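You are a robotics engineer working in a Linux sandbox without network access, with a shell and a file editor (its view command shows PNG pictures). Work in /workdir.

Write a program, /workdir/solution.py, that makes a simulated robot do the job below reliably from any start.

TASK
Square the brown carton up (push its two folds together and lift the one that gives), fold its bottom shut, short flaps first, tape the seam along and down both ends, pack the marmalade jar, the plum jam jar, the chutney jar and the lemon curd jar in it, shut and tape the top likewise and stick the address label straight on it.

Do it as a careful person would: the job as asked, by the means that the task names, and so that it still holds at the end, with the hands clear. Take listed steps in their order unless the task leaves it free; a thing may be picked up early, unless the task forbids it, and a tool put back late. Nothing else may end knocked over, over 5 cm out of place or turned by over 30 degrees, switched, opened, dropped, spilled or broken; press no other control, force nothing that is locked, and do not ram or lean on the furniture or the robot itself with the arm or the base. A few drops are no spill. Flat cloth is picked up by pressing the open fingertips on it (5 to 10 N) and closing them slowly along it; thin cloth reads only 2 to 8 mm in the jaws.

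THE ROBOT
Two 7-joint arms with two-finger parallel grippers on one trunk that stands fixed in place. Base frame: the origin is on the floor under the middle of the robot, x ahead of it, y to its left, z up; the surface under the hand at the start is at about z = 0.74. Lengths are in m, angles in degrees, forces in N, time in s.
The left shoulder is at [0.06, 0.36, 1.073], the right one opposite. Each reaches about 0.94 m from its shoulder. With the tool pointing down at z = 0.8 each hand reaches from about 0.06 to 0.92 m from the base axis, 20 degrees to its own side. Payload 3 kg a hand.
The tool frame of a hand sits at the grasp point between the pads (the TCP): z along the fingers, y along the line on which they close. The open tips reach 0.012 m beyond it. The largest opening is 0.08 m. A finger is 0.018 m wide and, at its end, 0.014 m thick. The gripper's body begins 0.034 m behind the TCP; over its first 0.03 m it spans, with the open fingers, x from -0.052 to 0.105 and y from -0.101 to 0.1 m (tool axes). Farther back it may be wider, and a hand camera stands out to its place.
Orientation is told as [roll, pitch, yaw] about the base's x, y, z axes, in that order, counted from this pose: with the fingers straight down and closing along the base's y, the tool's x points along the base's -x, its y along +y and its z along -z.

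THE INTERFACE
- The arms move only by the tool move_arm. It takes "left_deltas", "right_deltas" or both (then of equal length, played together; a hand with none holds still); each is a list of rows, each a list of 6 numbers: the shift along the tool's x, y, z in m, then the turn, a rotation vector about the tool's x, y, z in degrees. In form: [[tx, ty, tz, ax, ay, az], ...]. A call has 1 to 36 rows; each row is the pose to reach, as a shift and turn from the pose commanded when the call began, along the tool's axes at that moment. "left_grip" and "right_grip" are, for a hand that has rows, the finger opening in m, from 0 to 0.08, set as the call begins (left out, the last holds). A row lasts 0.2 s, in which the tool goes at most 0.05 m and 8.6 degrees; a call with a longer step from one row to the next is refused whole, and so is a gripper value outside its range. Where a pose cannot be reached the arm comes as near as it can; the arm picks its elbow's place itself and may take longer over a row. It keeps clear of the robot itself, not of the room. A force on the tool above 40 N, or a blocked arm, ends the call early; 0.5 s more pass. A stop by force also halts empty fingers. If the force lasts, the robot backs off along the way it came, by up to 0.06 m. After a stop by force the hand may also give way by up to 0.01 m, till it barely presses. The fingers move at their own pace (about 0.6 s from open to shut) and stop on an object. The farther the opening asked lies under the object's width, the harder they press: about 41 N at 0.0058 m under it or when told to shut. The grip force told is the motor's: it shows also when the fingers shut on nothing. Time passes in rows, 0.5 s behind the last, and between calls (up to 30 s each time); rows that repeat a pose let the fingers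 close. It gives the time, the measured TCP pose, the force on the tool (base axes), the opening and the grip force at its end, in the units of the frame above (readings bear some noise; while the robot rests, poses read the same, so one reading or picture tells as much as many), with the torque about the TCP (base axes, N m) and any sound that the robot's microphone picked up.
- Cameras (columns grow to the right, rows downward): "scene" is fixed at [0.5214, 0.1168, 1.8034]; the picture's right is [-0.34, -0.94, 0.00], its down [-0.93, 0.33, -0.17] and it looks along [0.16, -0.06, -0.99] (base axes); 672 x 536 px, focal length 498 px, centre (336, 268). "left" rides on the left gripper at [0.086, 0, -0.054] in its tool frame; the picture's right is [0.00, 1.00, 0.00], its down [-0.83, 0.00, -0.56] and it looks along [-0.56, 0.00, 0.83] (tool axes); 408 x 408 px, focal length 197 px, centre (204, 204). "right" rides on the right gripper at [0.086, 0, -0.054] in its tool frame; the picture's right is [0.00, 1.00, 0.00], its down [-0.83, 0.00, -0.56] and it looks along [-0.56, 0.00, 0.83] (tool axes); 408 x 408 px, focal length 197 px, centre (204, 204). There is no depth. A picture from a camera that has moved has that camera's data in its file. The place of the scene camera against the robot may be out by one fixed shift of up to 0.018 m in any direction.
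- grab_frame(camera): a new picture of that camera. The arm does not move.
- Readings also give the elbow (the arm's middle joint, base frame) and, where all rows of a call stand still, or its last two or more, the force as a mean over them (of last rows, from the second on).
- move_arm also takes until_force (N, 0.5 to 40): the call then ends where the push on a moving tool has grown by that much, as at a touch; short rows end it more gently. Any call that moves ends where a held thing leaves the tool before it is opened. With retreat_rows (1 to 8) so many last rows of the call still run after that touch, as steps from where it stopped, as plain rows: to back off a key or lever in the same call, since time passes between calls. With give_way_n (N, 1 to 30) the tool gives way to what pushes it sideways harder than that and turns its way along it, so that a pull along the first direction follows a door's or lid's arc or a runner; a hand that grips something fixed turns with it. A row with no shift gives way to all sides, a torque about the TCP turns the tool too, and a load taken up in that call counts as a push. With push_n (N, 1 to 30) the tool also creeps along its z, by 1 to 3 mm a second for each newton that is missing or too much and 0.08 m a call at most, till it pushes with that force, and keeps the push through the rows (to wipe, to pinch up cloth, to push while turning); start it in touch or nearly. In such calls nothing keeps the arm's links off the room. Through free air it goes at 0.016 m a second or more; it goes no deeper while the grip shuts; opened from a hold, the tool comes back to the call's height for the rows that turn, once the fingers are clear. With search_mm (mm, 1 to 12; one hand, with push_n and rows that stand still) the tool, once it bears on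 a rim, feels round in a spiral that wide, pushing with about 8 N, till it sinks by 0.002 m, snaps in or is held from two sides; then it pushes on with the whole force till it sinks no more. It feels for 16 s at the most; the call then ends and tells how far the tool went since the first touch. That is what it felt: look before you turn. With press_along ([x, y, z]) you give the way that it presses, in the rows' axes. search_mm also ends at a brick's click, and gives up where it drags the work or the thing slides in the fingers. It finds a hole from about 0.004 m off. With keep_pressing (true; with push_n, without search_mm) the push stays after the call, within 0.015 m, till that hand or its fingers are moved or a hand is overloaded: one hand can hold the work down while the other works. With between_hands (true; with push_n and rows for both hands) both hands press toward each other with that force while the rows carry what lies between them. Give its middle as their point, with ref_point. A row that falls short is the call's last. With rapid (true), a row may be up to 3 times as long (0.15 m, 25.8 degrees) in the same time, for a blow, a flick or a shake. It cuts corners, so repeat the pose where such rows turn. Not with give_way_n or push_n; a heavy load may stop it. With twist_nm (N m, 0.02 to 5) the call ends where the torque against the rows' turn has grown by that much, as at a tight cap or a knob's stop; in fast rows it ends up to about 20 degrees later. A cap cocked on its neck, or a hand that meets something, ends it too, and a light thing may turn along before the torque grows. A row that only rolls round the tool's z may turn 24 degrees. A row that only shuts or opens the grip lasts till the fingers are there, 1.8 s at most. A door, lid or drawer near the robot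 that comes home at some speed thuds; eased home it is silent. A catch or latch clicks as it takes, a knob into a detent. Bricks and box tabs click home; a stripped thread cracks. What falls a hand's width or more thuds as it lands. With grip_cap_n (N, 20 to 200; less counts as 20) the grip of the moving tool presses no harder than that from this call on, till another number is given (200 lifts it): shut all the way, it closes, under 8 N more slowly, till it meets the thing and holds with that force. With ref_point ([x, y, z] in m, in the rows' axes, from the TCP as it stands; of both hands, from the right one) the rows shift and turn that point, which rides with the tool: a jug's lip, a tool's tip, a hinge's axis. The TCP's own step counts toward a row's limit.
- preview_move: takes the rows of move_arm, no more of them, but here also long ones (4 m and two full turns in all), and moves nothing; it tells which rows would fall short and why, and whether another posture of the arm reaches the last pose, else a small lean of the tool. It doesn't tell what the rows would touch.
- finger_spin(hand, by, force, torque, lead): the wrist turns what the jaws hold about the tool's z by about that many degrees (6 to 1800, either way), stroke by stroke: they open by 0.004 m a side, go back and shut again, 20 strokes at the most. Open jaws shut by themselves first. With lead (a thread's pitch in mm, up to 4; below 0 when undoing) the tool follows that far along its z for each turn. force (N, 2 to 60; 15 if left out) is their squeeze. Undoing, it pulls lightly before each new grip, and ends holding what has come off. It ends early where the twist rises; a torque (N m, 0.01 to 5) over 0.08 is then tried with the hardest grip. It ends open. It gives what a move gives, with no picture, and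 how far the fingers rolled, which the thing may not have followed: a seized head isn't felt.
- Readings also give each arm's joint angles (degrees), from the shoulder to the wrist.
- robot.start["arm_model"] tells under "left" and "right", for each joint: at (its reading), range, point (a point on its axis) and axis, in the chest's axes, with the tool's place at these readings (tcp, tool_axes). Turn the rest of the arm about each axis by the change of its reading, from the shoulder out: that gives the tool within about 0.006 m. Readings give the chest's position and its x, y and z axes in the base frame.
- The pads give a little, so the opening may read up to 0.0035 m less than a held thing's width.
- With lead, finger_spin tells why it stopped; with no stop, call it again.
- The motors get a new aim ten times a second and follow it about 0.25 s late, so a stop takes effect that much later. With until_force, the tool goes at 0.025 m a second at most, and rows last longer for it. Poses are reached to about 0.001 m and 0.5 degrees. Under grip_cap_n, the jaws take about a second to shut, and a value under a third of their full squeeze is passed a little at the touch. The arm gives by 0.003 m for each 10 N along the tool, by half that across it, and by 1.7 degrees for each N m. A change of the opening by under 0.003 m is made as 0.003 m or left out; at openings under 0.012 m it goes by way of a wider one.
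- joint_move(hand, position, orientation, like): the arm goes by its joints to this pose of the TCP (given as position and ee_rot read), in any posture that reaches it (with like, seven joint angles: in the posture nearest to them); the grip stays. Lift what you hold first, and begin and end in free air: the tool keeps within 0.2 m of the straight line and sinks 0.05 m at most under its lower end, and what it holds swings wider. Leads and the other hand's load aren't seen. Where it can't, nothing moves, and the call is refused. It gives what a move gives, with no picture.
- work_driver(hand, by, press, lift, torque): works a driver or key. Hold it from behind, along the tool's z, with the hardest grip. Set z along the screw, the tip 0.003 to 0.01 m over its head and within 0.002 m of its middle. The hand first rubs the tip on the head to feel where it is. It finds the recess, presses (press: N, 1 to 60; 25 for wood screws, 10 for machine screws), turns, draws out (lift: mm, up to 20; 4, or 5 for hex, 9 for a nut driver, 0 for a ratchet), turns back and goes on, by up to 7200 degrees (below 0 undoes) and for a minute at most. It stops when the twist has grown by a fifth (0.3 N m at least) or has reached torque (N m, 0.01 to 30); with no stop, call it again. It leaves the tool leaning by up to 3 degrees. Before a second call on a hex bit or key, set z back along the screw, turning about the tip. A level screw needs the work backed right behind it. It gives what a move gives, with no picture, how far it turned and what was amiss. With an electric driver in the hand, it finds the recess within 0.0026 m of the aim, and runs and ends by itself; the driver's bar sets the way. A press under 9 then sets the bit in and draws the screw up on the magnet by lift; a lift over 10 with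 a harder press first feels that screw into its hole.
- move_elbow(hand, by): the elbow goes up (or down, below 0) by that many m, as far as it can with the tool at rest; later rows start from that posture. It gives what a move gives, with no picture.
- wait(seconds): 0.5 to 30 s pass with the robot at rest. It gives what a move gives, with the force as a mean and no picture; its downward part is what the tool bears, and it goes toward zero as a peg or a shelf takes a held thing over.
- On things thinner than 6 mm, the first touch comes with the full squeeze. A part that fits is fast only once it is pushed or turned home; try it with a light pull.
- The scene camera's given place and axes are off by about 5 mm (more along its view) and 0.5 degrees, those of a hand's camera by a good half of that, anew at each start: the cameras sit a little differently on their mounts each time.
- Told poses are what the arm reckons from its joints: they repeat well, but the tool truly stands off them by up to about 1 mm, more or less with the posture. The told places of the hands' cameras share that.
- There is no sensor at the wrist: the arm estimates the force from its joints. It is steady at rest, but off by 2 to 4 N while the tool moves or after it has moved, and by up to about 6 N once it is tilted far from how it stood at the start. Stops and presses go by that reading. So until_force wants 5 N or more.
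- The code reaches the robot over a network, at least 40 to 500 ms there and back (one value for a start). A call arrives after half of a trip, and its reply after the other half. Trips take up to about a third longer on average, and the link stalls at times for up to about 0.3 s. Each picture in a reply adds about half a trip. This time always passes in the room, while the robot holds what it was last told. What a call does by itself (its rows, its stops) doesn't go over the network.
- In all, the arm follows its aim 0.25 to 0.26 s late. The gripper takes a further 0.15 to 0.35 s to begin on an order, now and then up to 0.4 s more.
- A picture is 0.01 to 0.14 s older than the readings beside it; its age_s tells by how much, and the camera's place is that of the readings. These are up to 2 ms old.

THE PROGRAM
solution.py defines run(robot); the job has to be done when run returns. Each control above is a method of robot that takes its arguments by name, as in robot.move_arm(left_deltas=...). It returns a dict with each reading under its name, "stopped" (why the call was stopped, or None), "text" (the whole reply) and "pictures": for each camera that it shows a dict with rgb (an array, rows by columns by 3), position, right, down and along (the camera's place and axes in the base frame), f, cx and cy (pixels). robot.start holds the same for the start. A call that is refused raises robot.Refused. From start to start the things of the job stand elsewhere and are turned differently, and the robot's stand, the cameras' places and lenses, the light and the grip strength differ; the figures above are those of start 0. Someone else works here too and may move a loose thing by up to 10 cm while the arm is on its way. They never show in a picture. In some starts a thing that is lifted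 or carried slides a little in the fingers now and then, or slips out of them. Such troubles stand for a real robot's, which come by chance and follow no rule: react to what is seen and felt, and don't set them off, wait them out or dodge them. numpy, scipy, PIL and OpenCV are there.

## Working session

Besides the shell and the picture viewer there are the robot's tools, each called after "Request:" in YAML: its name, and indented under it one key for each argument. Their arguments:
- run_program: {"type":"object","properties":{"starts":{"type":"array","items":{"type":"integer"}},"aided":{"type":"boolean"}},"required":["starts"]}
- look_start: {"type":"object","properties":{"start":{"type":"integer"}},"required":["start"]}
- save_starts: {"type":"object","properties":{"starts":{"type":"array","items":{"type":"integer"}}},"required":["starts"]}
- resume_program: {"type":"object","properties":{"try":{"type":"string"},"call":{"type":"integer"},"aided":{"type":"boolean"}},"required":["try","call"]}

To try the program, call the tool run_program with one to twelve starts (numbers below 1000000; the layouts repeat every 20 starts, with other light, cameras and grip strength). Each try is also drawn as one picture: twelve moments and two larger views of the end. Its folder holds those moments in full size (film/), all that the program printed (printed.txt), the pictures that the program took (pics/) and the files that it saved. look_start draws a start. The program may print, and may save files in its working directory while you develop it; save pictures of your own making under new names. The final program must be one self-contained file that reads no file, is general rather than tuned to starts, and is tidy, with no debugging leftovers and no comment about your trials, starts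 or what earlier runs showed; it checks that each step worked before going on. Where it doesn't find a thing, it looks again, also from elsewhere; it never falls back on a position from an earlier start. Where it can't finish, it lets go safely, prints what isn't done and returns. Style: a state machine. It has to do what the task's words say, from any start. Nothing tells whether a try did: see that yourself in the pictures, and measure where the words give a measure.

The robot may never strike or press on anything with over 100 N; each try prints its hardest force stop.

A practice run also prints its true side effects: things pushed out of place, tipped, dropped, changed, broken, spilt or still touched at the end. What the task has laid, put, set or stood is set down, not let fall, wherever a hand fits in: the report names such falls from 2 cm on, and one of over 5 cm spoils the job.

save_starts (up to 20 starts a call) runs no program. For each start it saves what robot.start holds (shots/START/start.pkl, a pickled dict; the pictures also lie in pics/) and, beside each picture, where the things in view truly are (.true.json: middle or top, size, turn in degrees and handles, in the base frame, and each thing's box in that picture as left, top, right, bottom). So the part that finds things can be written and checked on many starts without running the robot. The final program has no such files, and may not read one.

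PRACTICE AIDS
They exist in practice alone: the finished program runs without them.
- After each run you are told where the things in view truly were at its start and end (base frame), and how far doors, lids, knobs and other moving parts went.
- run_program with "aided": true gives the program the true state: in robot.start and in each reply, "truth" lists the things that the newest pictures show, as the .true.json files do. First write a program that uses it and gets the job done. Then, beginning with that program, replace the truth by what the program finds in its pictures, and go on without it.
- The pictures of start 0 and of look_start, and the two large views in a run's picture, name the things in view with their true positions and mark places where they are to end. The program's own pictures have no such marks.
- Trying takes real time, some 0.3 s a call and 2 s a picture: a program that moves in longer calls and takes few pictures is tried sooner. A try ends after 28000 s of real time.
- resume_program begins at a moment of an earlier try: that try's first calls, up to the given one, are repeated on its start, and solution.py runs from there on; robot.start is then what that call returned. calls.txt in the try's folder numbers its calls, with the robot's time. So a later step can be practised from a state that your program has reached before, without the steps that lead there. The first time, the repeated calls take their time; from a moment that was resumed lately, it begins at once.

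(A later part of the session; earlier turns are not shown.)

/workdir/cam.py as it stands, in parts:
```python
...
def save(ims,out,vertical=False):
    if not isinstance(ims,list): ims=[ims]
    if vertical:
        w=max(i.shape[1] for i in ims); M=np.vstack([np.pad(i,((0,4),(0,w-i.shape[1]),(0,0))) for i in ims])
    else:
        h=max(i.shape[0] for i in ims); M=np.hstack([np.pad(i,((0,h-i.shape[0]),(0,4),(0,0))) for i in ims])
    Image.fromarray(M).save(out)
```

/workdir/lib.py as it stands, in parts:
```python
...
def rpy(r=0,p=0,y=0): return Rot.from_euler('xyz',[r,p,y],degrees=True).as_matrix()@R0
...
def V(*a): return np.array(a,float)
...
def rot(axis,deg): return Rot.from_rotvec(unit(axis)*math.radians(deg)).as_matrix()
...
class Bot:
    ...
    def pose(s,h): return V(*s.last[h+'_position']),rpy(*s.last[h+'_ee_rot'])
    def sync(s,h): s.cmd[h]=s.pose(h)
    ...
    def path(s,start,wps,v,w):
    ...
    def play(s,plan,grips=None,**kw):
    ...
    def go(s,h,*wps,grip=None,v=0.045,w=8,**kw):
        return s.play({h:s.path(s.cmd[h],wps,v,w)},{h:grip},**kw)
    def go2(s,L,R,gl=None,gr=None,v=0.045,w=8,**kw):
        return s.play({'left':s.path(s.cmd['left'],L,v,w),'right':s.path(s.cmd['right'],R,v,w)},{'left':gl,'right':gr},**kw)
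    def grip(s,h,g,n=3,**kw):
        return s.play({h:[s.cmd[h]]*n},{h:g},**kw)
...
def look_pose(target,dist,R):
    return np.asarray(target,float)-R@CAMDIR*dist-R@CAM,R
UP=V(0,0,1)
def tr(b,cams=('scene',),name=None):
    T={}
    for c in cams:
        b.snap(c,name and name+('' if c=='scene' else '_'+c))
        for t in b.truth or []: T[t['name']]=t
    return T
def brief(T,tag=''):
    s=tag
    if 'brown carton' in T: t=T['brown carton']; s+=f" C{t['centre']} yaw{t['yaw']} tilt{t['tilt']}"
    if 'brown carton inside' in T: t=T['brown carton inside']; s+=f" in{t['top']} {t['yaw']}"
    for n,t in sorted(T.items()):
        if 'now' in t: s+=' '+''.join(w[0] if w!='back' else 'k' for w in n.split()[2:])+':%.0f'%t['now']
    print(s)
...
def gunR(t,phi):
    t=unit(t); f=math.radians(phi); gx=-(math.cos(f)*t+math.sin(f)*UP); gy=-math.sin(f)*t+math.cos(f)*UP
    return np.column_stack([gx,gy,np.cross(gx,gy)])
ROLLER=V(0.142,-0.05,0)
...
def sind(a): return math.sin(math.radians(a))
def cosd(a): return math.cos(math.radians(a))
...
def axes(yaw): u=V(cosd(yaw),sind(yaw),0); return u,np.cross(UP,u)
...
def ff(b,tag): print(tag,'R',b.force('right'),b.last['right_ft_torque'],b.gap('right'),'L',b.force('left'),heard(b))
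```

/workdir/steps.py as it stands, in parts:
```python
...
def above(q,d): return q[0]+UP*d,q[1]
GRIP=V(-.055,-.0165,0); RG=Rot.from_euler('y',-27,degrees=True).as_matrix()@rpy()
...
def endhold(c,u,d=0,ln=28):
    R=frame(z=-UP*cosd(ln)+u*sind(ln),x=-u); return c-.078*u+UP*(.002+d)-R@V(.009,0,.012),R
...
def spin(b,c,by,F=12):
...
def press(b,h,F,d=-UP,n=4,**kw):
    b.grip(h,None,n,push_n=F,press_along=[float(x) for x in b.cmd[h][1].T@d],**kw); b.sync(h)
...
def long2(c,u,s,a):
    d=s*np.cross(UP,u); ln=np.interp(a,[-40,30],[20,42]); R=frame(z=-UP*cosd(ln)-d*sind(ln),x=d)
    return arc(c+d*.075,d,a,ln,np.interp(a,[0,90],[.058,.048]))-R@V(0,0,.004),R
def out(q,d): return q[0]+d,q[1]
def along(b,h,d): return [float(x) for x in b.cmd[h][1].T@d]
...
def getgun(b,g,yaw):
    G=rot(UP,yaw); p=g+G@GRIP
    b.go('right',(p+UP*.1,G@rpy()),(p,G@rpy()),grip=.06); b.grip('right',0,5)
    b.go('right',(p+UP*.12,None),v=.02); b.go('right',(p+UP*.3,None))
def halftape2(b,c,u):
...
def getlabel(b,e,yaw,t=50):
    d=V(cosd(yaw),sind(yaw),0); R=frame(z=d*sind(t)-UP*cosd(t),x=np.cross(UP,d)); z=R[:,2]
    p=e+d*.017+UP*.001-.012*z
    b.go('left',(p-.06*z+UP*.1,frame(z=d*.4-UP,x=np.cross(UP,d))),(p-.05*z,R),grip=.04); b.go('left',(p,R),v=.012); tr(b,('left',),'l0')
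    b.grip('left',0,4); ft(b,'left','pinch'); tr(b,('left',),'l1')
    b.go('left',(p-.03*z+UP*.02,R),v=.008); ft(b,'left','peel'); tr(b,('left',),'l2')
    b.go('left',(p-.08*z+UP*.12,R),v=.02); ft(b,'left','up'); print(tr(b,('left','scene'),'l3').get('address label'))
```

```bash
cd /workdir; cat >> steps.py <<'E'
def nearfinger(c,u,a,gap=.06):
    w=np.cross(UP,u); r=.045; e=UP*cosd(a)+w*sind(a); n=-w*cosd(a)+UP*sind(a)
    p,R=endhold(c-.075*w+r*e+n*.002+w*gap/2,u); return p,R
def handover(b,c,u):
    w=np.cross(UP,u); Lg=lambda a:long2(c,u,-1,a)
    b.go('left',Lg(60),Lg(30),above(Lg(15),.05),v=.025)
    b.go('left',above(nearfinger(c,u,10),.06),nearfinger(c,u,10),grip=.06)
    b.go('left',*[nearfinger(c,u,a) for a in range(20,81,10)],nearfinger(c,u,86),v=.015); brief(tr(b,name='near'))
    press(b,'left',18,keep_pressing=True); ff(b,'hold')
    Rq=b.cmd['right']
    b.go('right',above(Rq,.03),out(Rq,UP*.12+u*.12),(V(.55,-.5,1.06),rpy(0,0,60)),(V(.52,-.53,1.06),rpy()))
E
cat > solution.py <<'E'
import sys
sys.path.insert(0,'/workdir')
from steps import *
def run(robot):
    b=Bot(robot); c=V(.4675,-.2245,.843); u,w=axes(-122.3)
    Lg=lambda a:long2(c,u,-1,a); Rg=lambda a:out(long2(c,u,1,a),u*.045)
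    b.go('right',above(b.cmd['right'],.105),v=.025); b.go('right',out(Rg(-70),w*.015+UP*.08),out(Rg(-70),w*.015),grip=0)
    b.go('right',*[Rg(a) for a in range(-70,41,10)],v=.02)
    A=range(52,89,9)
    b.go2([Lg(a) for a in A],[Rg(a) for a in A],v=.015); ff(b,'88'); press(b,'right',12); ff(b,'pin'); brief(tr(b))
    handover(b,c,u); ff(b,'hold'); T=tr(b,name='hold'); brief(T)
    if T['brown carton front top flap']['now']<85: return
    getgun(b,V(.541,-.527,.769),3); halftape2(b,c,u); brief(tr(b,('left','scene'),'taped'))
E
```

```text
(no output)
```

Request:
resume_program:
  try: "runs/045_start5"
  call: 225
  aided: true

```text
start 5: the program ran to its end; ended at 455 s after 24 calls; force stops 0; side effects: parcel back top is still touched; parcel front top is still touched; parcel gun is still touched; picture: runs/048_start5/film.png
truly, at the start (base frame, m): brown carton middle [0.498, -0.186, 0.742], turned -77.0 degrees; marmalade jar middle [0.458, 0.146, 0.771], turned -103.0 degrees; brown carton inside top [0.454, -0.196, 0.818], turned -77.0 degrees; plum jam jar middle [0.456, 0.064, 0.771], turned -94.0 degrees; chutney jar middle [0.54, 0.145, 0.771], turned -85.0 degrees; lemon curd jar middle [0.538, 0.063, 0.771], turned -76.0 degrees; address label middle [0.644, 0.118, 0.815], turned -87.0 degrees; brown carton back top flap middle [0.617, -0.312, 0.751], turned to 0.0 degrees (shut 90.0, open 0.0); carton leaflet middle [0.861, -0.288, 0.873], turned -82.0 degrees; brown carton right top flap middle [0.62, -0.343, 0.744], turned to -0.0 degrees (shut 90.0, open 0.0); brown carton back wall middle [0.531, -0.332, 0.751], turned to 178.0 degrees (shut 90.0, open 0.0); label feeder middle [0.67, 0.12, 0.777], turned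 -87.0 degrees; brown carton front top flap middle [0.584, -0.166, 0.742], turned to 0.0 degrees (shut 90.0, open 0.0); brown carton right wall middle [0.538, -0.362, 0.744], turned to 2.0 degrees (shut 90.0, open 0.0); brown carton left top flap middle [0.574, -0.138, 0.748], turned to 0.0 degrees (shut 90.0, open 0.0); brown carton left wall middle [0.491, -0.156, 0.748], turned to 2.0 degrees (shut 90.0, open 0.0)
truly, at the end (base frame, m): brown carton middle [0.401, -0.181, 0.792], turned 55.0 degrees; address label middle [0.644, 0.118, 0.815], turned -87.0 degrees; brown carton right top flap middle [0.504, -0.168, 0.839], turned to 90.0 degrees (shut 90.0, open 0.0); brown carton right wall middle [0.525, -0.137, 0.792], turned to 89.0 degrees (shut 90.0, open 0.0); red tape gun middle [0.29, -0.489, 1.047], turned 75.0 degrees; brown carton back top flap middle [0.497, -0.245, 0.843], turned to 90.3 degrees (shut 90.0, open 0.0); brown carton front top flap middle [0.432, -0.203, 0.843], turned to 90.3 degrees (shut 90.0, open 0.0); brown carton back wall middle [0.528, -0.267, 0.792], turned to 91.0 degrees (shut 90.0, open 0.0); brown carton left top flap middle [0.425, -0.28, 0.839], turned to 90.0 degrees (shut 90.0, open 0.0); brown carton left wall middle [0.403, -0.312, 0.792], turned to 89.0 degrees (shut 90.0, open 0.0); red tray middle [0.498, 0.105, 0.746], turned -91.0 degrees; label feeder middle [0.67, 0.12, 0.777], turned -87.0 degrees; carton leaflet middle [0.861, -0.288, 0.873], turned -82.0 degrees
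truly, parts that move: brown carton back top flap turns from 90 (shut) to 0 (open) degrees: 0 at the start, -72.9 to 90.3 on the way, 90.3 at the end; brown carton right top flap turns from 90 (shut) to 0 (open) degrees: -0 at the start, -69.8 to 117 on the way, 90 at the end; brown carton back wall turns from 90 (shut) to 0 (open) degrees: 178 at the start, 91 to 178 on the way, 91 at the end; brown carton front top flap turns from 90 (shut) to 0 (open) degrees: 0 at the start, -69 to 90.3 on the way, 90.3 at the end; brown carton right wall turns from 90 (shut) to 0 (open) degrees: 2 at the start, 2 to 89 on the way, 89 at the end; brown carton left top flap turns from 90 (shut) to 0 (open) degrees: 0 at the start, -70.6 to 118.6 on the way, 90 at the end; brown carton left wall turns from 90 (shut) to 0 (open) degrees: 2 at the start, 2 to 89 on the way, 89 at the end; brown carton right bottom flap turns from 90 (shut) to 0 (open) degrees: 89.8 at the start, 89.7 to 89.8 on the way, 89.7 at the end
88 R [ 1.5 -1.8  7.7] [-0.01, -0.4, -0.08] 0.0 L [-3.9  0.3  3.7] 
pin R [ 2.  -1.7 11.1] [-0.01, -0.35, -0.04] 0.0 L [-3.8 -0.3  3.3] 
 C[0.4, -0.181, 0.792] yaw55.0 tilt90 in[0.464, -0.225, 0.748] 55.0 kbf:90 ktf:90 kw:91 fbf:90 ftf:89 lbf:90 ltf:90 lw:89 rtf:90
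 C[0.4, -0.181, 0.792] yaw55.0 tilt90 in[0.463, -0.225, 0.748] 55.0 ktf:90 kw:91 ftf:81 lbf:90 ltf:90 lw:89 rbf:90 rtf:90 rw:89
hold R [ 2.2 -1.9 10.7] [0.01, -0.38, -0.06] 0.0 L [-3.3  0.8 15.2] 
hold R [0.1 0.3 0.7] [-0.1, 0.02, -0.13] 0.0 L [-3.7  1.4 17.7] 
 C[0.4, -0.181, 0.792] yaw55.0 tilt90 in[0.464, -0.225, 0.748] 55.0 kbf:90 ktf:90 kw:91 fbf:90 ftf:90 lbf:90 ltf:90 rbf:90 rtf:90 rw:89
top R [-1.2 -0.8  2.8] [0.68, -0.48, -0.29] 0.0219 L [-3.7 -0.9 18. ] 
[-0.00058675  0.00095979  0.01321224]
leg R [-2.4 -2.1 -4.2] [-0.16, -0.32, -0.17] 0.0221 L [-3.8 -1.  17.8] 
0.12581551974618532
off R [-3.4 -1.5 -4.6] [-0.08, -0.35, -0.44] 0.0221 L [-3.9 -1.2 18.1] 
 C[0.401, -0.181, 0.792] yaw55.0 tilt90 in[0.464, -0.225, 0.748] 55.0 kbf:90 ktf:90 kw:91 fbf:90 ftf:90 ltf:90 rbf:90 rtf:90 rw:89
```

View /workdir/runs/048_start5/film.png

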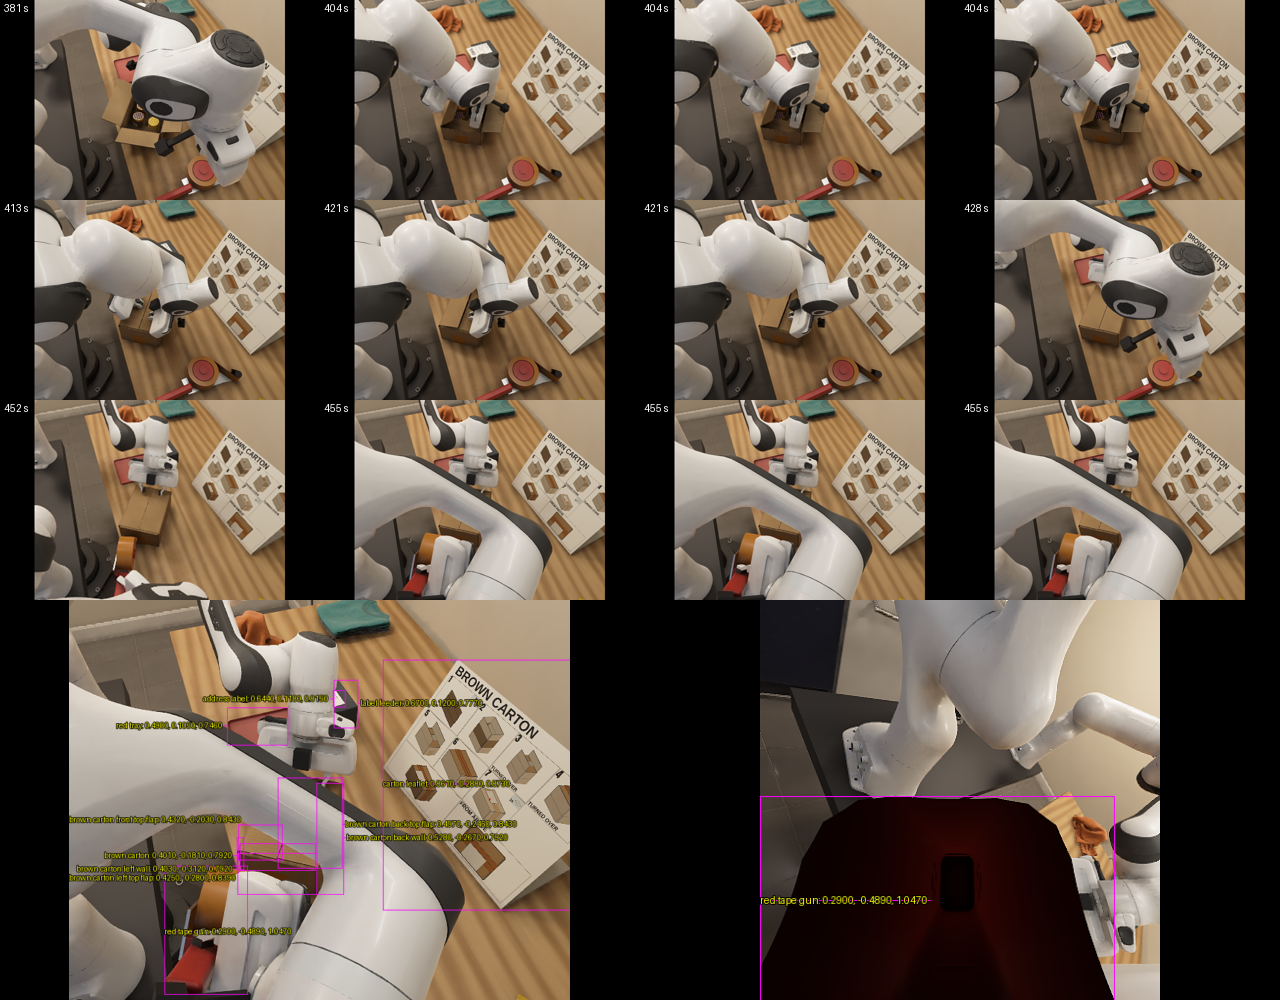

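```bash
cd /workdir; for r in 027 033 037 038; do echo == $r; cut -c1-220 runs/${r}_start5/printed.txt | head -24; done; cat runs/026_start5/solution.py | tail -20; tail -25 runs/048_start5/calls.txt
```

```text
== 027
STOP stopped in row 7 (right hand): the force on the tool changed by as much as was asked; the commanded pose now lies on the row's line, as far along as the tool got
touch [-3.2, -1.5, -2.3] [-0.07, -0.41, -0.14] gap 0.0219 27.3 q [13, 8, -22, 110, 23, 125, -21] heard: rip
dz 0.013512236657308607
press [-3.8, -3.3, 9.9] [0.72, -0.36, -0.19] gap 0.0221 27.1 q [13, 8, -22, 110, 23, 124, -21]
   L [-1.2  0.   0. ]
    ['red tape gun'] [0.378, -0.205, 0.866]
d0 [-2.9, -0.3, 5.6] [1.08, -0.48, -0.14] gap 0.0221 26.7 q [11, 8, -23, 110, 20, 126, -25] heard: rip
d1 [-2.6, -0.3, 6.1] [1.0, -0.41, -0.18] gap 0.0221 27.4 q [9, 9, -25, 109, 17, 127, -29] heard: rip, rip
   L [-1.2  0.   0.1]
    ['red tape gun'] [0.378, -0.205, 0.866]
d2 [-3.8, -5.1, 5.0] [1.03, -0.41, -0.02] gap 0.0253 27.1 q [-2, 23, -25, 108, 15, 125, -59] heard: rip
   L [-1.3 -1.5 -0.2]
    ['red tape gun'] [0.382, -0.178, 0.866]
== 033
(0.113, -0.005, 10) R [ -4.7 -11.3  -4.3] [-0.74, 0.02, -0.26] 0.0223 L [-1.2  2.2 14.3] heard: rip
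(0.109, -0.005, 10) R [ -4.5 -12.2  -3.5] [-0.95, -0.13, -0.05] 0.023 L [-1.5  2.8 14. ] heard: rip
     roller u0.118 z-0.018 phi14.2 lat-2.3 w0.001 [0.38, -0.204, 0.867]
(0.109, -0.013, 10) R [ -4.4 -11.1  -3.6] [-0.97, -0.21, -0.1] 0.023 L [-1.7  2.2 14.1] 
(0.109, -0.021, 10) R [ -4.7 -11.6  -2.9] [-0.88, -0.13, -0.09] 0.023 L [-1.5  1.8 14. ] heard: rip
(0.109, -0.029, 10) R [ -4.4 -10.5  -3.8] [-0.79, -0.12, 0.01] 0.023 L [-1.5  1.6 13.3] 
     roller u0.118 z-0.044 phi14.8 lat-2.3 w0.001 [0.381, -0.204, 0.866]
(0.109, -0.037, 10) R [ -4.7 -11.3  -3.7] [-0.92, -0.25, -0.02] 0.023 L [-2.   2.1 13.5] 
(0.109, -0.045, 10) R [ -5.5 -10.4  -3.3] [-1.07, -0.16, 0.07] 0.0232 L [-1.   1.4 12.6] 
(0.109, -0.055, 10) R [-3.9 -9.8 -3.8] [-0.82, -0.48, -0.1] 0.0232 L [-1.2  1.6 12.8] 
(0.109, -0.07, 10) R [ -4.9 -11.7  -3. ] [-0.92, -0.07, -0.03] 0.0232 L [-1.4  2.2 13.2] 
     roller u0.117 z-0.085 phi14.8 lat-2.3 w0.001 [0.381, -0.204, 0.866]
0.13 
0.14 
0.15 
0.16 
0.18 
(0.03, 0.013, 45) R [-2.8 -1.8 -4.5] [-0.17, -0.4, -0.32] 0.0221 L [-2.1  2.  13.5] heard: rip
(0.01, 0.013, 45) R [-2.6 -1.9 -4.7] [-0.26, -0.42, -0.09] 0.0221 L [-2.4  1.7 13.8] heard: snap
(-0.005, 0.013, 45) R [-2.4 -2.1 -4. ] [-0.38, -0.53, -0.19] 0.0221 L [-1.9  1.1 13.2] 
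(-0.025, 0.013, 45) R [-3.3 -1.9 -5.3] [-0.01, -0.29, -0.15] 0.0221 L [-1.9  1.4 13.3] 
(-0.01, 0.04, 45) R [-3.  -1.3 -3.6] [-0.35, -0.36, -0.1] 0.0221 L [-2.   1.8 13.3] 
(0.03, 0.06, 45) R [-2.4 -1.  -4.7] [-0.24, -0.39, -0.09] 0.0221 L [-2.1  1.9 13.5] 
(0.1, 0.06, 45) R [-2.7 -1.  -5.1] [-0.22, -0.28, -0.06] 0.0221 L [-2.3  1.8 13.5] 
== 037
 C[0.529, -0.243, 0.866] yaw71.0 tilt90 in[0.456, -0.219, 0.911] 71.0 kbf:90 ktf:1 kw:93 fbf:90 lbf:90 lw:87 rbf:90 rw:87
[ 0.45761335 -0.2184196   0.917     ] [-0.32556815 -0.94551858 -0.        ]
hold R [-1.3 -0.4 -4.9] [-0.23, -0.36, 0.05] 0.0221 L [-3.3 -0.3 29.4] 
STOP stopped in row 5 (right hand): the force on the tool changed by as much as was asked; the commanded pose now lies on the row's line, as far along as the tool got
touch R [-3.7 -1.1 -3.8] [-0.15, -0.38, -0.09] 0.0221 L [-2.6  0.5  2.7] heard: rip
z 0.010612236657308706
top R [-1.4 -0.5  2.8] [0.54, -0.47, -0.24] 0.0219 L [-2.2  0.6  3. ] heard: rip, rip
corner R [-2.1 -1.9 -4.7] [-0.21, -0.23, -0.21] 0.0221 L [-1.9  0.1  2.8] 
STOP stopped in row 6 (right hand): the force on the tool changed by as much as was asked; the commanded pose now lies on the row's line, as far along as the tool got
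wall R [-2.  -2.8 -4.8] [-0.25, -0.17, -0.17] 0.0221 L [-1.3 -0.8  0.3] heard: rip
a 0.11490221489021886 roller u0.116 z0.001 phi11.8 lat-0.0 w-0.001
leg R [-3.4 -1.7 -2.8] [-0.32, -0.53, -0.2] 0.0221 L [-1.9 -0.7 -0.3] 
off R [-1.6 -2.2 -5.7] [-0.08, -0.17, -0.17] 0.0221 L [-1.1 -0.4  0.7] heard: snap
 in[0.461, -0.217, 0.911] 72.0 kbf:90 ktf:0 kw:93 fbf:90 lbf:90 ltf:-1 lw:87
STOP stopped in row 10 (right hand): the force on the tool changed by as much as was asked; the commanded pose now lies on the row's line, as far along as the tool got
gun down R [-0.1 -0.6 -3.6] [0.11, 0.14, -0.09] 0.0221 L [-1.1  0.6 -0.2] 
[0.00076108 0.00055586 0.0011    ]
 {'centre': [0.541, -0.526, 0.769], 'yaw': 3.0, 'tilt': 0, 'foot_top_z': [0.74, 0.798], 'handles': [[0.449, -0.548, 0.769]]} []
 C[0.535, -0.241, 0.866] yaw72.0 tilt90 in[0.461, -0.217, 0.911] 72.0 kbf:90 ktf:0 kw:93 fbf:90 ftf:1 lbf:90 ltf:-1 lw:87
  off left 0.1256 15.3
  SHORT right row 12 (row 12: joint 4 at its end (1 is at the shoulder); short by 0.004 m and 2.0 degrees)
  off right 0.1156 17.5
near l 263.4 [0.463, -0.051, 1.002] F [-0.9, -1.3, -0.2] g 0.0499 q [38, 2, 5, 134, 96, 29, -3]
near r 263.4 [0.396, -0.381, 0.984] F [-1.0, -1.4, -0.4] g 0.0499 q [-16, -36, -3, 174, 75, 45, -6]
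== 038
hold R [-2.2 -1.2 -5.2] [-0.1, -0.27, -0.02] 0.0221 L [-2.6 -1.6 14.7] 
STOP stopped in row 6 (right hand): the force on the tool changed by as muc
touch R [-3.5 -1.4 -3.3] [-0.26, -0.46, -0.12] 0.0221 L [-2.7 -1.1 14.2] heard: rip
z 0.010512236657308717
top R [-2.4 -1.1  2. ] [0.29, -0.67, -0.21] 0.0219 L [-2.4 -0.9 14.2] heard: rip, rip
corner R [-2.4 -2.2 -3.5] [-0.39, -0.38, -0.15] 0.0221 L [-3.  -0.8 14.9] 
STOP stopped in row 6 (right hand): the force on the tool changed by as muc
wall R [-1.8 -2.4 -4.3] [-0.37, -0.29, -0.13] 0.0221 L [-2.8  0.7 14.2] heard: rip
a 0.11548995394463518 roller u0.116 z0.001 phi11.2 lat-0.0 w-0.002
leg R [-5.1 -4.6 -3.2] [-0.55, -0.26, -0.27] 0.0221 L [-2.9  1.  14.5] heard: rip
off R [-3.5 -1.7 -4.7] [-0.3, -0.4, -0.26] 0.0221 L [-1.4  0.8 12.8] heard: snap
STOP stopped in row 10 (right hand): the force on the tool changed by as mu
gun down R [ 0.7  0.  -1.5] [-0.04, 0.44, -0.06] 0.0221 L [-0.8 -0.8 -1.7] 
[-3.89188665e-05  1.55864917e-04  1.40000000e-03]
 C[0.53, -0.243, 0.866] yaw71.0 tilt90 in[0.457, -0.218, 0.911] 71.0 kbf:90 kw:93 fbf:90 lbf:90 ltf:-1 lw:87 rbf:90 rw:87
near l 258.4 [0.503, -0.088, 0.846] F [-1.1, -1.8, 0.8] g 0.06 q [-3, 42, 44, 116, 41, 26, -114]
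near r 258.4 [0.414, -0.349, 0.846] F [-1.8, -3.2, 0.0] g 0.06 q [77, -32, -96, 163, 47, 20, -136]
squeeze l 259.8 [0.5, -0.102, 0.847] F [1.1, 4.8, -0.9] g 0.06
squeeze r 259.8 [0.419, -0.335, 0.847] F [-4.6, -9.7, -0.1] g 0.06
90 l 264.6 [0.508, -0.116, 0.93] F [2.5, 3.4, 3.1] g 0.0593
90 r 264.6 [0.424, -0.342, 0.929] F [-5.0, -9.0, 4.1] g 0.0593
180 l 268.6 [0.517, -0.125, 0.84] F [1.7, 3.9, -1.3] g 0.06 q [5, 48, 35, 104, 62, 43, 46]
180 r 268.6 [0.424, -0.354, 0.84] F [-5.7, -8.4, 0.7] g 0.06 q [39, 24, -60, 154, 91, 83, 14]
 C[0.449, -0.236, 0.742] yaw68.0 tilt0 kbf:90 ktf:1 kw:93 fbf:90 lbf:90 ltf:-0 lw:87 rbf:90 rtf:1 rw:87
from steps import *
def run(robot):
    b=Bot(robot); c=V(.452,-.2195,.917); u,w=axes(-99)
    g=V(.54,-.528,.769); G=rot(UP,3); p=g+G@GRIP
    R=frame(z=-UP*cosd(25)+u*sind(25),x=-u); H=(c-.07*u+UP*.002-R@V(.009,0,.012),R)
    b.go('left',(c+UP*.1,None),v=.02)
    b.go('left',(V(.45,-.05,1.1),rpy(0,0,0)),above(H,.12),above(H,.065),grip=.07)
    b.go('left',above(H,.025),v=.01); b.go('left',H,v=.006,grip=.04); ft(b,'left','hold')
    b.go('right',(p+UP*.1,G@rpy()),(p,G@rpy()),grip=.06)
    b.grip('right',0,5)
    b.go('right',(p+UP*.12,None),v=.02); b.go('right',(p+UP*.3,None))
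    b.go('right',gtool(c+.25*u+.04*w+UP*.08,u,60),gtool(c+.0*u+UP*.04,u,70))
    def chk(tag):
        ft(b,'right',tag); print('   L',b.force('left')); T=tr(b,('scene','left'),name=tag); gun(T); brief(T)
    chk('near')
    b.go('right',gtool(c-UP*.0,u,70),v=.004,until_force=6); ft(b,'right','touch')
    dz=b.pose('right')[0][2]-gtool(c,u,70)[0][2]; print('dz',dz); r=c+UP*(dz-.004)
    b.go('right',gtool(r,u,70),v=.004); chk('press')
    b.go('right',gtool(r+.04*u,u,70),v=.008); ft(b,'right','d0')
    b.go('right',gtool(r+.08*u,u,70),v=.008); chk('d1')
225 403.9 s grab_frame
226 405.5 s move_arm
227 407.1 s move_arm
228 410.1 s move_arm
229 411.6 s move_arm
230 413.0 s move_arm
231 413.1 s grab_frame
232 414.9 s move_arm
233 418.3 s move_arm
234 420.5 s move_arm
235 420.6 s grab_frame
236 422.2 s move_arm
237 427.8 s move_arm
238 427.8 s grab_frame
239 430.2 s move_arm
240 432.6 s move_arm
241 434.6 s move_arm
242 436.7 s move_arm
243 440.0 s move_arm
244 444.0 s move_arm
245 449.3 s move_arm
246 452.3 s move_arm
247 455.1 s move_arm
248 455.2 s grab_frame
249 455.4 s grab_frame
```

```bash
cd /workdir; ls runs/048_start5/film runs/048_start5; python3 -c "
from PIL import Image
import glob
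f=sorted(glob.glob('runs/048_start5/film/*'))
a=Image.open(f[8]); print(a.size)
a=a.crop((200,150,450,450)).resize((625,750),Image.LANCZOS); b=Image.open('runs/048_start5/taped_left.png').resize((750,750),Image.LANCZOS)
o=Image.new('RGB',(1375,750)); o.paste(a,(0,0)); o.paste(b,(625,0)); o.save('v/a.png')"
```

```text
runs/048_start5:
calls.txt
film
film.png
hold.json
hold.png
near.json
near.png
pics
printed.txt
solution.py
taped.json
taped.png
taped_left.json
taped_left.png

runs/048_start5/film:
00_381s.png
01_404s.png
02_404s.png
03_404s.png
04_413s.png
05_421s.png
06_421s.png
07_428s.png
08_452s.png
09_455s.png
10_455s.png
11_455s.png
(640, 400)
```

View /workdir/v/a.png

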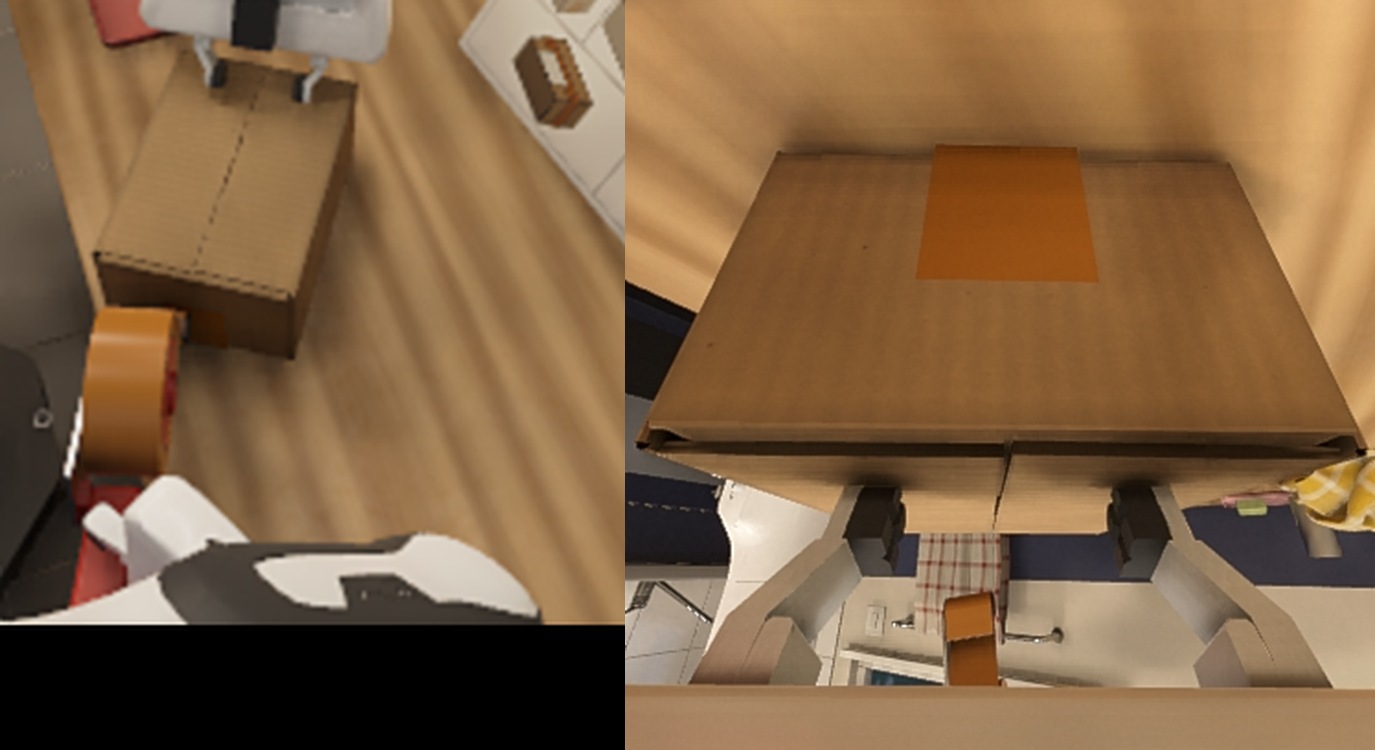

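```bash
cd /workdir
cat >> steps.py <<'E'
HOLD={'beta':36.,'roller':None}
def gtool(r,t,phi):
    G=gunR(t,phi); R=G@Rot.from_euler('y',-HOLD['beta'],degrees=True).as_matrix()@rpy()
    return (r+G@(GRIP-ROLLER) if HOLD['roller'] is None else r-R@HOLD['roller']),R
def measure(b,name=None):
    t=tr(b,('left','right'),name)['red tape gun']; p,R=b.pose('right'); g=R.T@(V(*t['centre'])-p); d=R.T@(V(*t['handles'][0])-V(*t['centre']))
    HOLD['beta']=be=math.degrees(math.atan2(-d[2],d[0])); Gt=(Rot.from_euler('y',-be,degrees=True).as_matrix()@rpy()).T
    HOLD['roller']=g+Gt@ROLLER; print('beta %.1f'%be,'grip',np.round(-Gt.T@g,4),'roller',np.round(HOLD['roller'],4))
def halftape2(b,c,u,tag=''):
    def P(a,z,f): return gtool(c+a*u+UP*z,u,f)
    def stroke(poses,d,F):
        b.play({'right':[b.cmd['right']]*5+b.path(b.cmd['right'],poses,.008,5)},push_n=F,press_along=along(b,'right',d)); b.sync('right')
    b.go('right',P(.1,.07,55),P(0.003,.04,55)); measure(b,'hover'+tag); b.go('right',P(0.003,.022,55))
    stroke([P(.096,.022,55)],-UP,7); ff(b,'top'); print(b.pose('right')[0]-P(.096,0,55)[0])
    b.go('right',P(.105,.03,50),P(.132,.02,25),P(.132,-.001,12),P(.127,-.001,12),v=.012,w=6); measure(b)
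    stroke([P(.127,-.052,12)],-u,7); ff(b,'leg'); print((b.pose('right')[0]-P(0,0,12)[0])@u)
    b.go('right',P(.14,-.052,12),P(.22,-.02,35),P(.28,.06,55),v=.025,w=6); ff(b,'off'); measure(b)
E
cat > solution.py <<'E'
import sys
sys.path.insert(0,'/workdir')
from steps import *
def run(robot):
    b=Bot(robot); c=V(.464,-.225,.843); u,w=axes(-125)
    halftape2(b,c,u); brief(tr(b,('left','scene'),'taped'))
    spin(b,c,205,14); T=tr(b,('left','scene'),'spun'); brief(T)
E
```

```text
(no output)
```

Request:
resume_program:
  try: "runs/048_start5"
  call: 242
  aided: true

```text
start 5: the program ran to its end; ended at 474 s after 21 calls; force stops 1, the hardest at 67 N; side effects: parcel gun is still touched; picture: runs/049_start5/film.png
truly, at the start (base frame, m): brown carton middle [0.498, -0.186, 0.742], turned -77.0 degrees; marmalade jar middle [0.458, 0.146, 0.771], turned -103.0 degrees; brown carton inside top [0.454, -0.196, 0.818], turned -77.0 degrees; plum jam jar middle [0.456, 0.064, 0.771], turned -94.0 degrees; chutney jar middle [0.54, 0.145, 0.771], turned -85.0 degrees; lemon curd jar middle [0.538, 0.063, 0.771], turned -76.0 degrees; address label middle [0.644, 0.118, 0.815], turned -87.0 degrees; brown carton back top flap middle [0.617, -0.312, 0.751], turned to 0.0 degrees (shut 90.0, open 0.0); carton leaflet middle [0.861, -0.288, 0.873], turned -82.0 degrees; brown carton right top flap middle [0.62, -0.343, 0.744], turned to -0.0 degrees (shut 90.0, open 0.0); brown carton back wall middle [0.531, -0.332, 0.751], turned to 178.0 degrees (shut 90.0, open 0.0); label feeder middle [0.67, 0.12, 0.777], turned -87.0 degrees; brown carton front top flap middle [0.584, -0.166, 0.742], turned to 0.0 degrees (shut 90.0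, open 0.0); brown carton right wall middle [0.538, -0.362, 0.744], turned to 2.0 degrees (shut 90.0, open 0.0); brown carton left top flap middle [0.574, -0.138, 0.748], turned to 0.0 degrees (shut 90.0, open 0.0); brown carton left wall middle [0.491, -0.156, 0.748], turned to 2.0 degrees (shut 90.0, open 0.0)
truly, at the end (base frame, m): brown carton middle [0.53, -0.258, 0.792], turned -118.0 degrees; address label middle [0.644, 0.118, 0.815], turned -87.0 degrees; brown carton back top flap middle [0.427, -0.207, 0.843], turned to 90.3 degrees (shut 90.0, open 0.0); brown carton front top flap middle [0.496, -0.241, 0.843], turned to 90.3 degrees (shut 90.0, open 0.0); red tape gun middle [0.28, -0.487, 1.049], turned 54.0 degrees; brown carton right top flap middle [0.429, -0.284, 0.839], turned to 90.0 degrees (shut 90.0, open 0.0); brown carton back wall middle [0.393, -0.189, 0.792], turned to 91.0 degrees (shut 90.0, open 0.0); brown carton right wall middle [0.412, -0.318, 0.792], turned to 89.0 degrees (shut 90.0, open 0.0); red tray middle [0.498, 0.105, 0.746], turned -91.0 degrees; carton leaflet middle [0.861, -0.288, 0.873], turned -82.0 degrees; label feeder middle [0.67, 0.12, 0.777], turned -87.0 degrees
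truly, parts that move: brown carton back top flap turns from 90 (shut) to 0 (open) degrees: 0 at the start, -72.9 to 90.3 on the way, 90.3 at the end; brown carton right top flap turns from 90 (shut) to 0 (open) degrees: -0 at the start, -0 to 115.8 on the way, 90 at the end; brown carton back wall turns from 90 (shut) to 0 (open) degrees: 178 at the start, 91 to 178 on the way, 91 at the end; brown carton front top flap turns from 90 (shut) to 0 (open) degrees: 0 at the start, 0 to 90.3 on the way, 90.3 at the end; brown carton right wall turns from 90 (shut) to 0 (open) degrees: 2 at the start, 2 to 89 on the way, 89 at the end; brown carton left top flap turns from 90 (shut) to 0 (open) degrees: 0 at the start, 0 to 118.6 on the way, 90 at the end; brown carton left wall turns from 90 (shut) to 0 (open) degrees: 2 at the start, 2 to 89 on the way, 89 at the end; brown carton back bottom flap turns from 90 (shut) to 0 (open) degrees: 90.1 at the start, 90 to 90.1 on the way, 90 at the end
beta 37.2 grip [-0.0578 -0.0171 -0.001 ] roller [-0.1598 -0.0329  0.1199]
top R [-1.1 -1.6  3.3] [0.6, -0.69, -0.29] 0.0219 L [-3.6  1.5 18.1] heard: rip, rip
[-0.00045763 -0.00078252  0.0107923 ]
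beta 37.4 grip [-0.0588 -0.0172 -0.0016] roller [-0.1604 -0.0328  0.1207]
leg R [-2.7 -2.6 -3.4] [-0.35, -0.18, -0.38] 0.0221 L [-4.   1.7 18.4] 
0.12464135587032825
off R [-1.7 -0.4 -3.9] [-0.25, -0.16, -0.01] 0.0221 L [-4.1  2.5 18.8] heard: snap
beta 37.3 grip [-0.0583 -0.0171 -0.0016] roller [-0.1603 -0.0329  0.12  ]
 C[0.401, -0.181, 0.792] yaw55.0 tilt90 in[0.464, -0.225, 0.748] 55.0 kbf:90 ktf:90 kw:91 fbf:90 ftf:90 ltf:90 lw:89 rbf:90 rtf:90 rw:89
STOP stopped in row 20 (left hand): the force on the tool passed its limit 
 C[0.53, -0.258, 0.792] yaw-118.0 tilt90 ktf:90 kw:91 ftf:90 ltf:90 lw:89 rtf:90 rw:89
```

View /workdir/runs/049_start5/film.png

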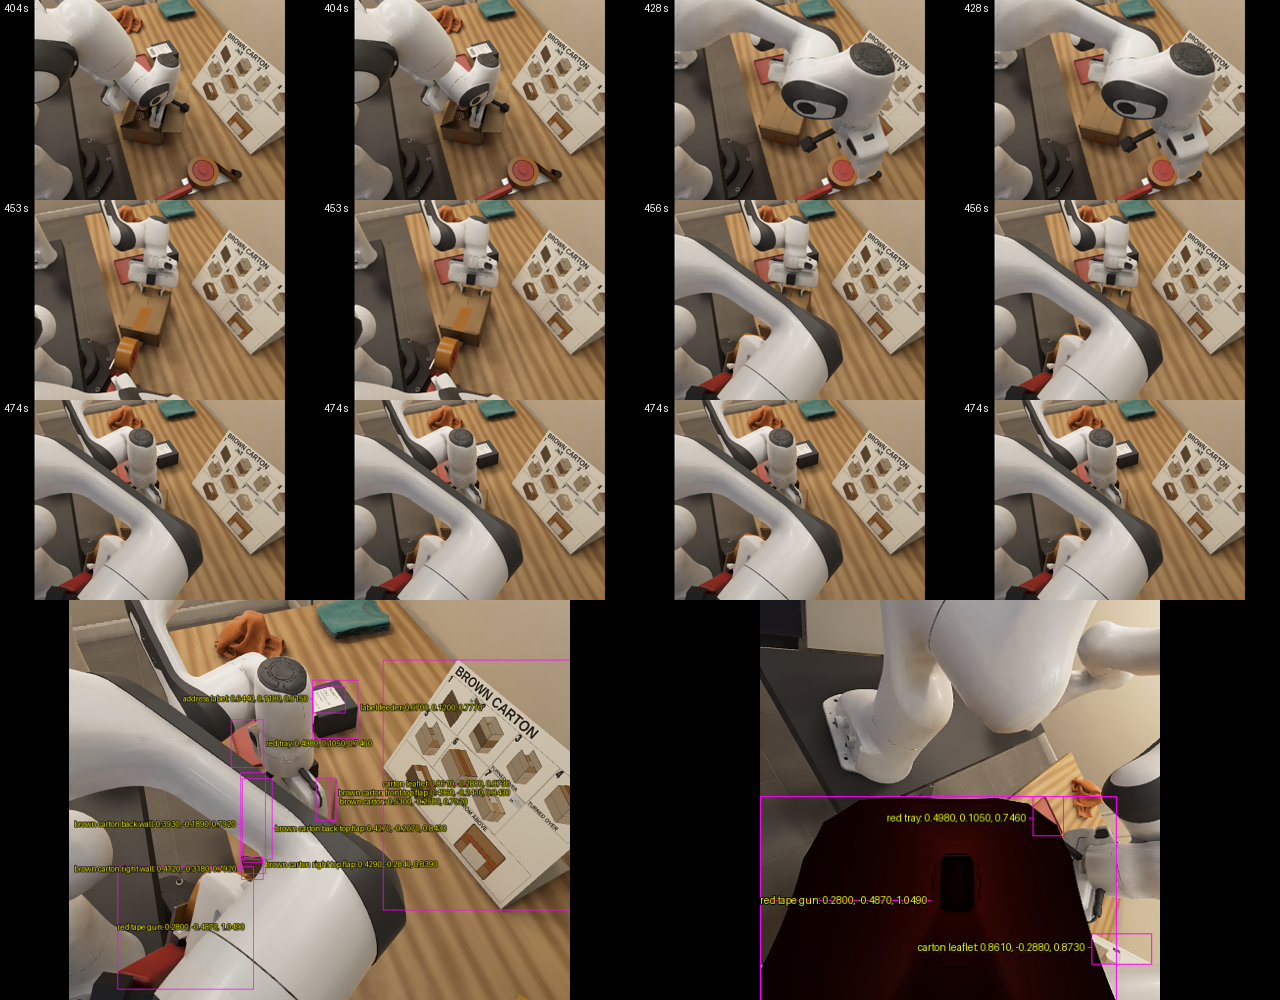

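```bash
cd /workdir; tail -22 runs/049_start5/calls.txt | tr '\n' ';'; python3 -c "
from PIL import Image
a=Image.open('runs/049_start5/spun.png').crop((230,180,480,480)).resize((500,600),Image.LANCZOS); b=Image.open('runs/049_start5/hover_left.png').resize((600,600),Image.LANCZOS); c=Image.open('runs/049_start5/spun_left.png').resize((600,600),Image.LANCZOS)
o=Image.new('RGB',(1700,600)); o.paste(a,(0,0)); o.paste(b,(500,0)); o.paste(c,(1100,0)); o.save('v/a.png')"
```

```text
242 436.7 s move_arm;243 439.7 s move_arm;244 439.8 s grab_frame;245 440.0 s grab_frame;246 440.9 s move_arm;247 444.9 s move_arm;248 449.5 s move_arm;249 449.5 s grab_frame;250 449.7 s grab_frame;251 452.7 s move_arm;252 455.6 s move_arm;253 455.7 s grab_frame;254 455.8 s grab_frame;255 455.9 s grab_frame;256 456.1 s grab_frame;257 461.2 s move_arm;258 462.6 s move_arm;259 470.4 s move_arm;260 472.8 s move_arm;261 473.8 s move_arm;262 473.9 s grab_frame;263 474.1 s grab_frame;
```

View /workdir/v/a.png

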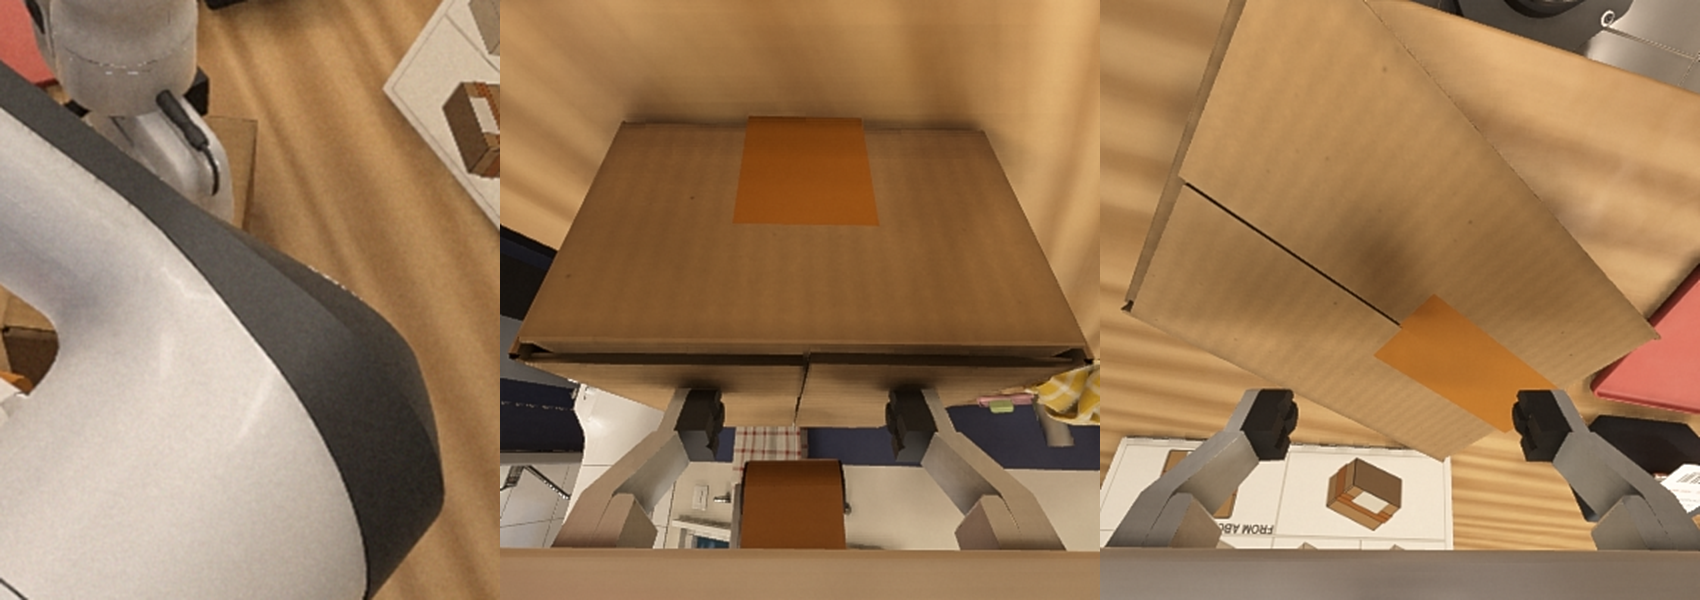

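```bash
cd /workdir
cat >> steps.py <<'E'
def halftape3(b,c,u,tag=''):
    def P(a,z,f): return gtool(c+a*u+UP*z,u,f)
    b.go('right',P(.1,.07,55),P(0.003,.04,55)); measure(b,'hover'+tag); b.go('right',P(0.003,.024,55),v=.01)
    b.play({'right':[b.cmd['right']]*6+b.path(b.cmd['right'],[P(.098,.024,55)],.008,5)},push_n=7,press_along=along(b,'right',-UP)); b.sync('right'); ff(b,'top')
    b.go('right',P(.105,.03,50),P(.134,.02,25),P(.134,-.002,12),v=.012,w=6); tr(b,('left',),'corner'+tag)
    b.go('right',P(.10,-.002,12),v=.004,until_force=5); ff(b,'wall')
    a=(b.pose('right')[0]-P(0,0,12)[0])@u-.0045; print('a',a)
    b.go('right',P(a,-.002,12),P(a,-.002,12),v=.006); ff(b,'pressed')
    b.go('right',P(a,-.025,12),v=.005); ff(b,'leg1')
    b.go('right',P(a,-.05,12),v=.005); ff(b,'leg2')
    b.go('right',P(.14,-.05,12),P(.22,-.02,35),P(.28,.06,55),v=.025,w=6); ff(b,'off'); measure(b)
E
cat > solution.py <<'E'
import sys
sys.path.insert(0,'/workdir')
from steps import *
def run(robot):
    b=Bot(robot); c=V(.4635,-.2226,.843); u,w=axes(-118); measure(b)
    b.go('left',endhold(c,u,.06),endhold(c,u,.02),grip=.05); b.go('left',endhold(c,u,.001),v=.004); press(b,'left',18,keep_pressing=True)
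    halftape3(b,c,u)
    b.go('left',above(b.cmd['left'],.1),(V(.45,0.05,1.06),rpy(0,0,-60)))
    t=tr(b,('right',))['red tape gun']
    g=V(.541,-.527,.769); G=rot(UP,3); R=G@Rot.from_euler('y',-HOLD['beta'],degrees=True).as_matrix()@rpy(); p=g+G@ROLLER-R@HOLD['roller']
    b.go('right',(p+UP*.25,G@rpy()),(p+UP*.04,R))
    b.go('right',(p-UP*.01,R),v=.005,until_force=5); ff(b,'gun down'); print(b.pose('right')[0]-p)
    b.grip('right',.06,4); b.go('right',(p+R@V(0,0,-.08),R),(p+UP*.25,G@rpy()))
    b.go('right',look_pose(c+u*.1-UP*.03,.2,rpy(0,0,62))); brief(tr(b,('right','scene'),'put'))
    b.go('right',(V(.5,-.5,1.06),rpy()))
    getlabel(b,V(.644,.118,.815)-.057*V(cosd(3),sind(3),0),3)
E
```

```text
(no output)
```

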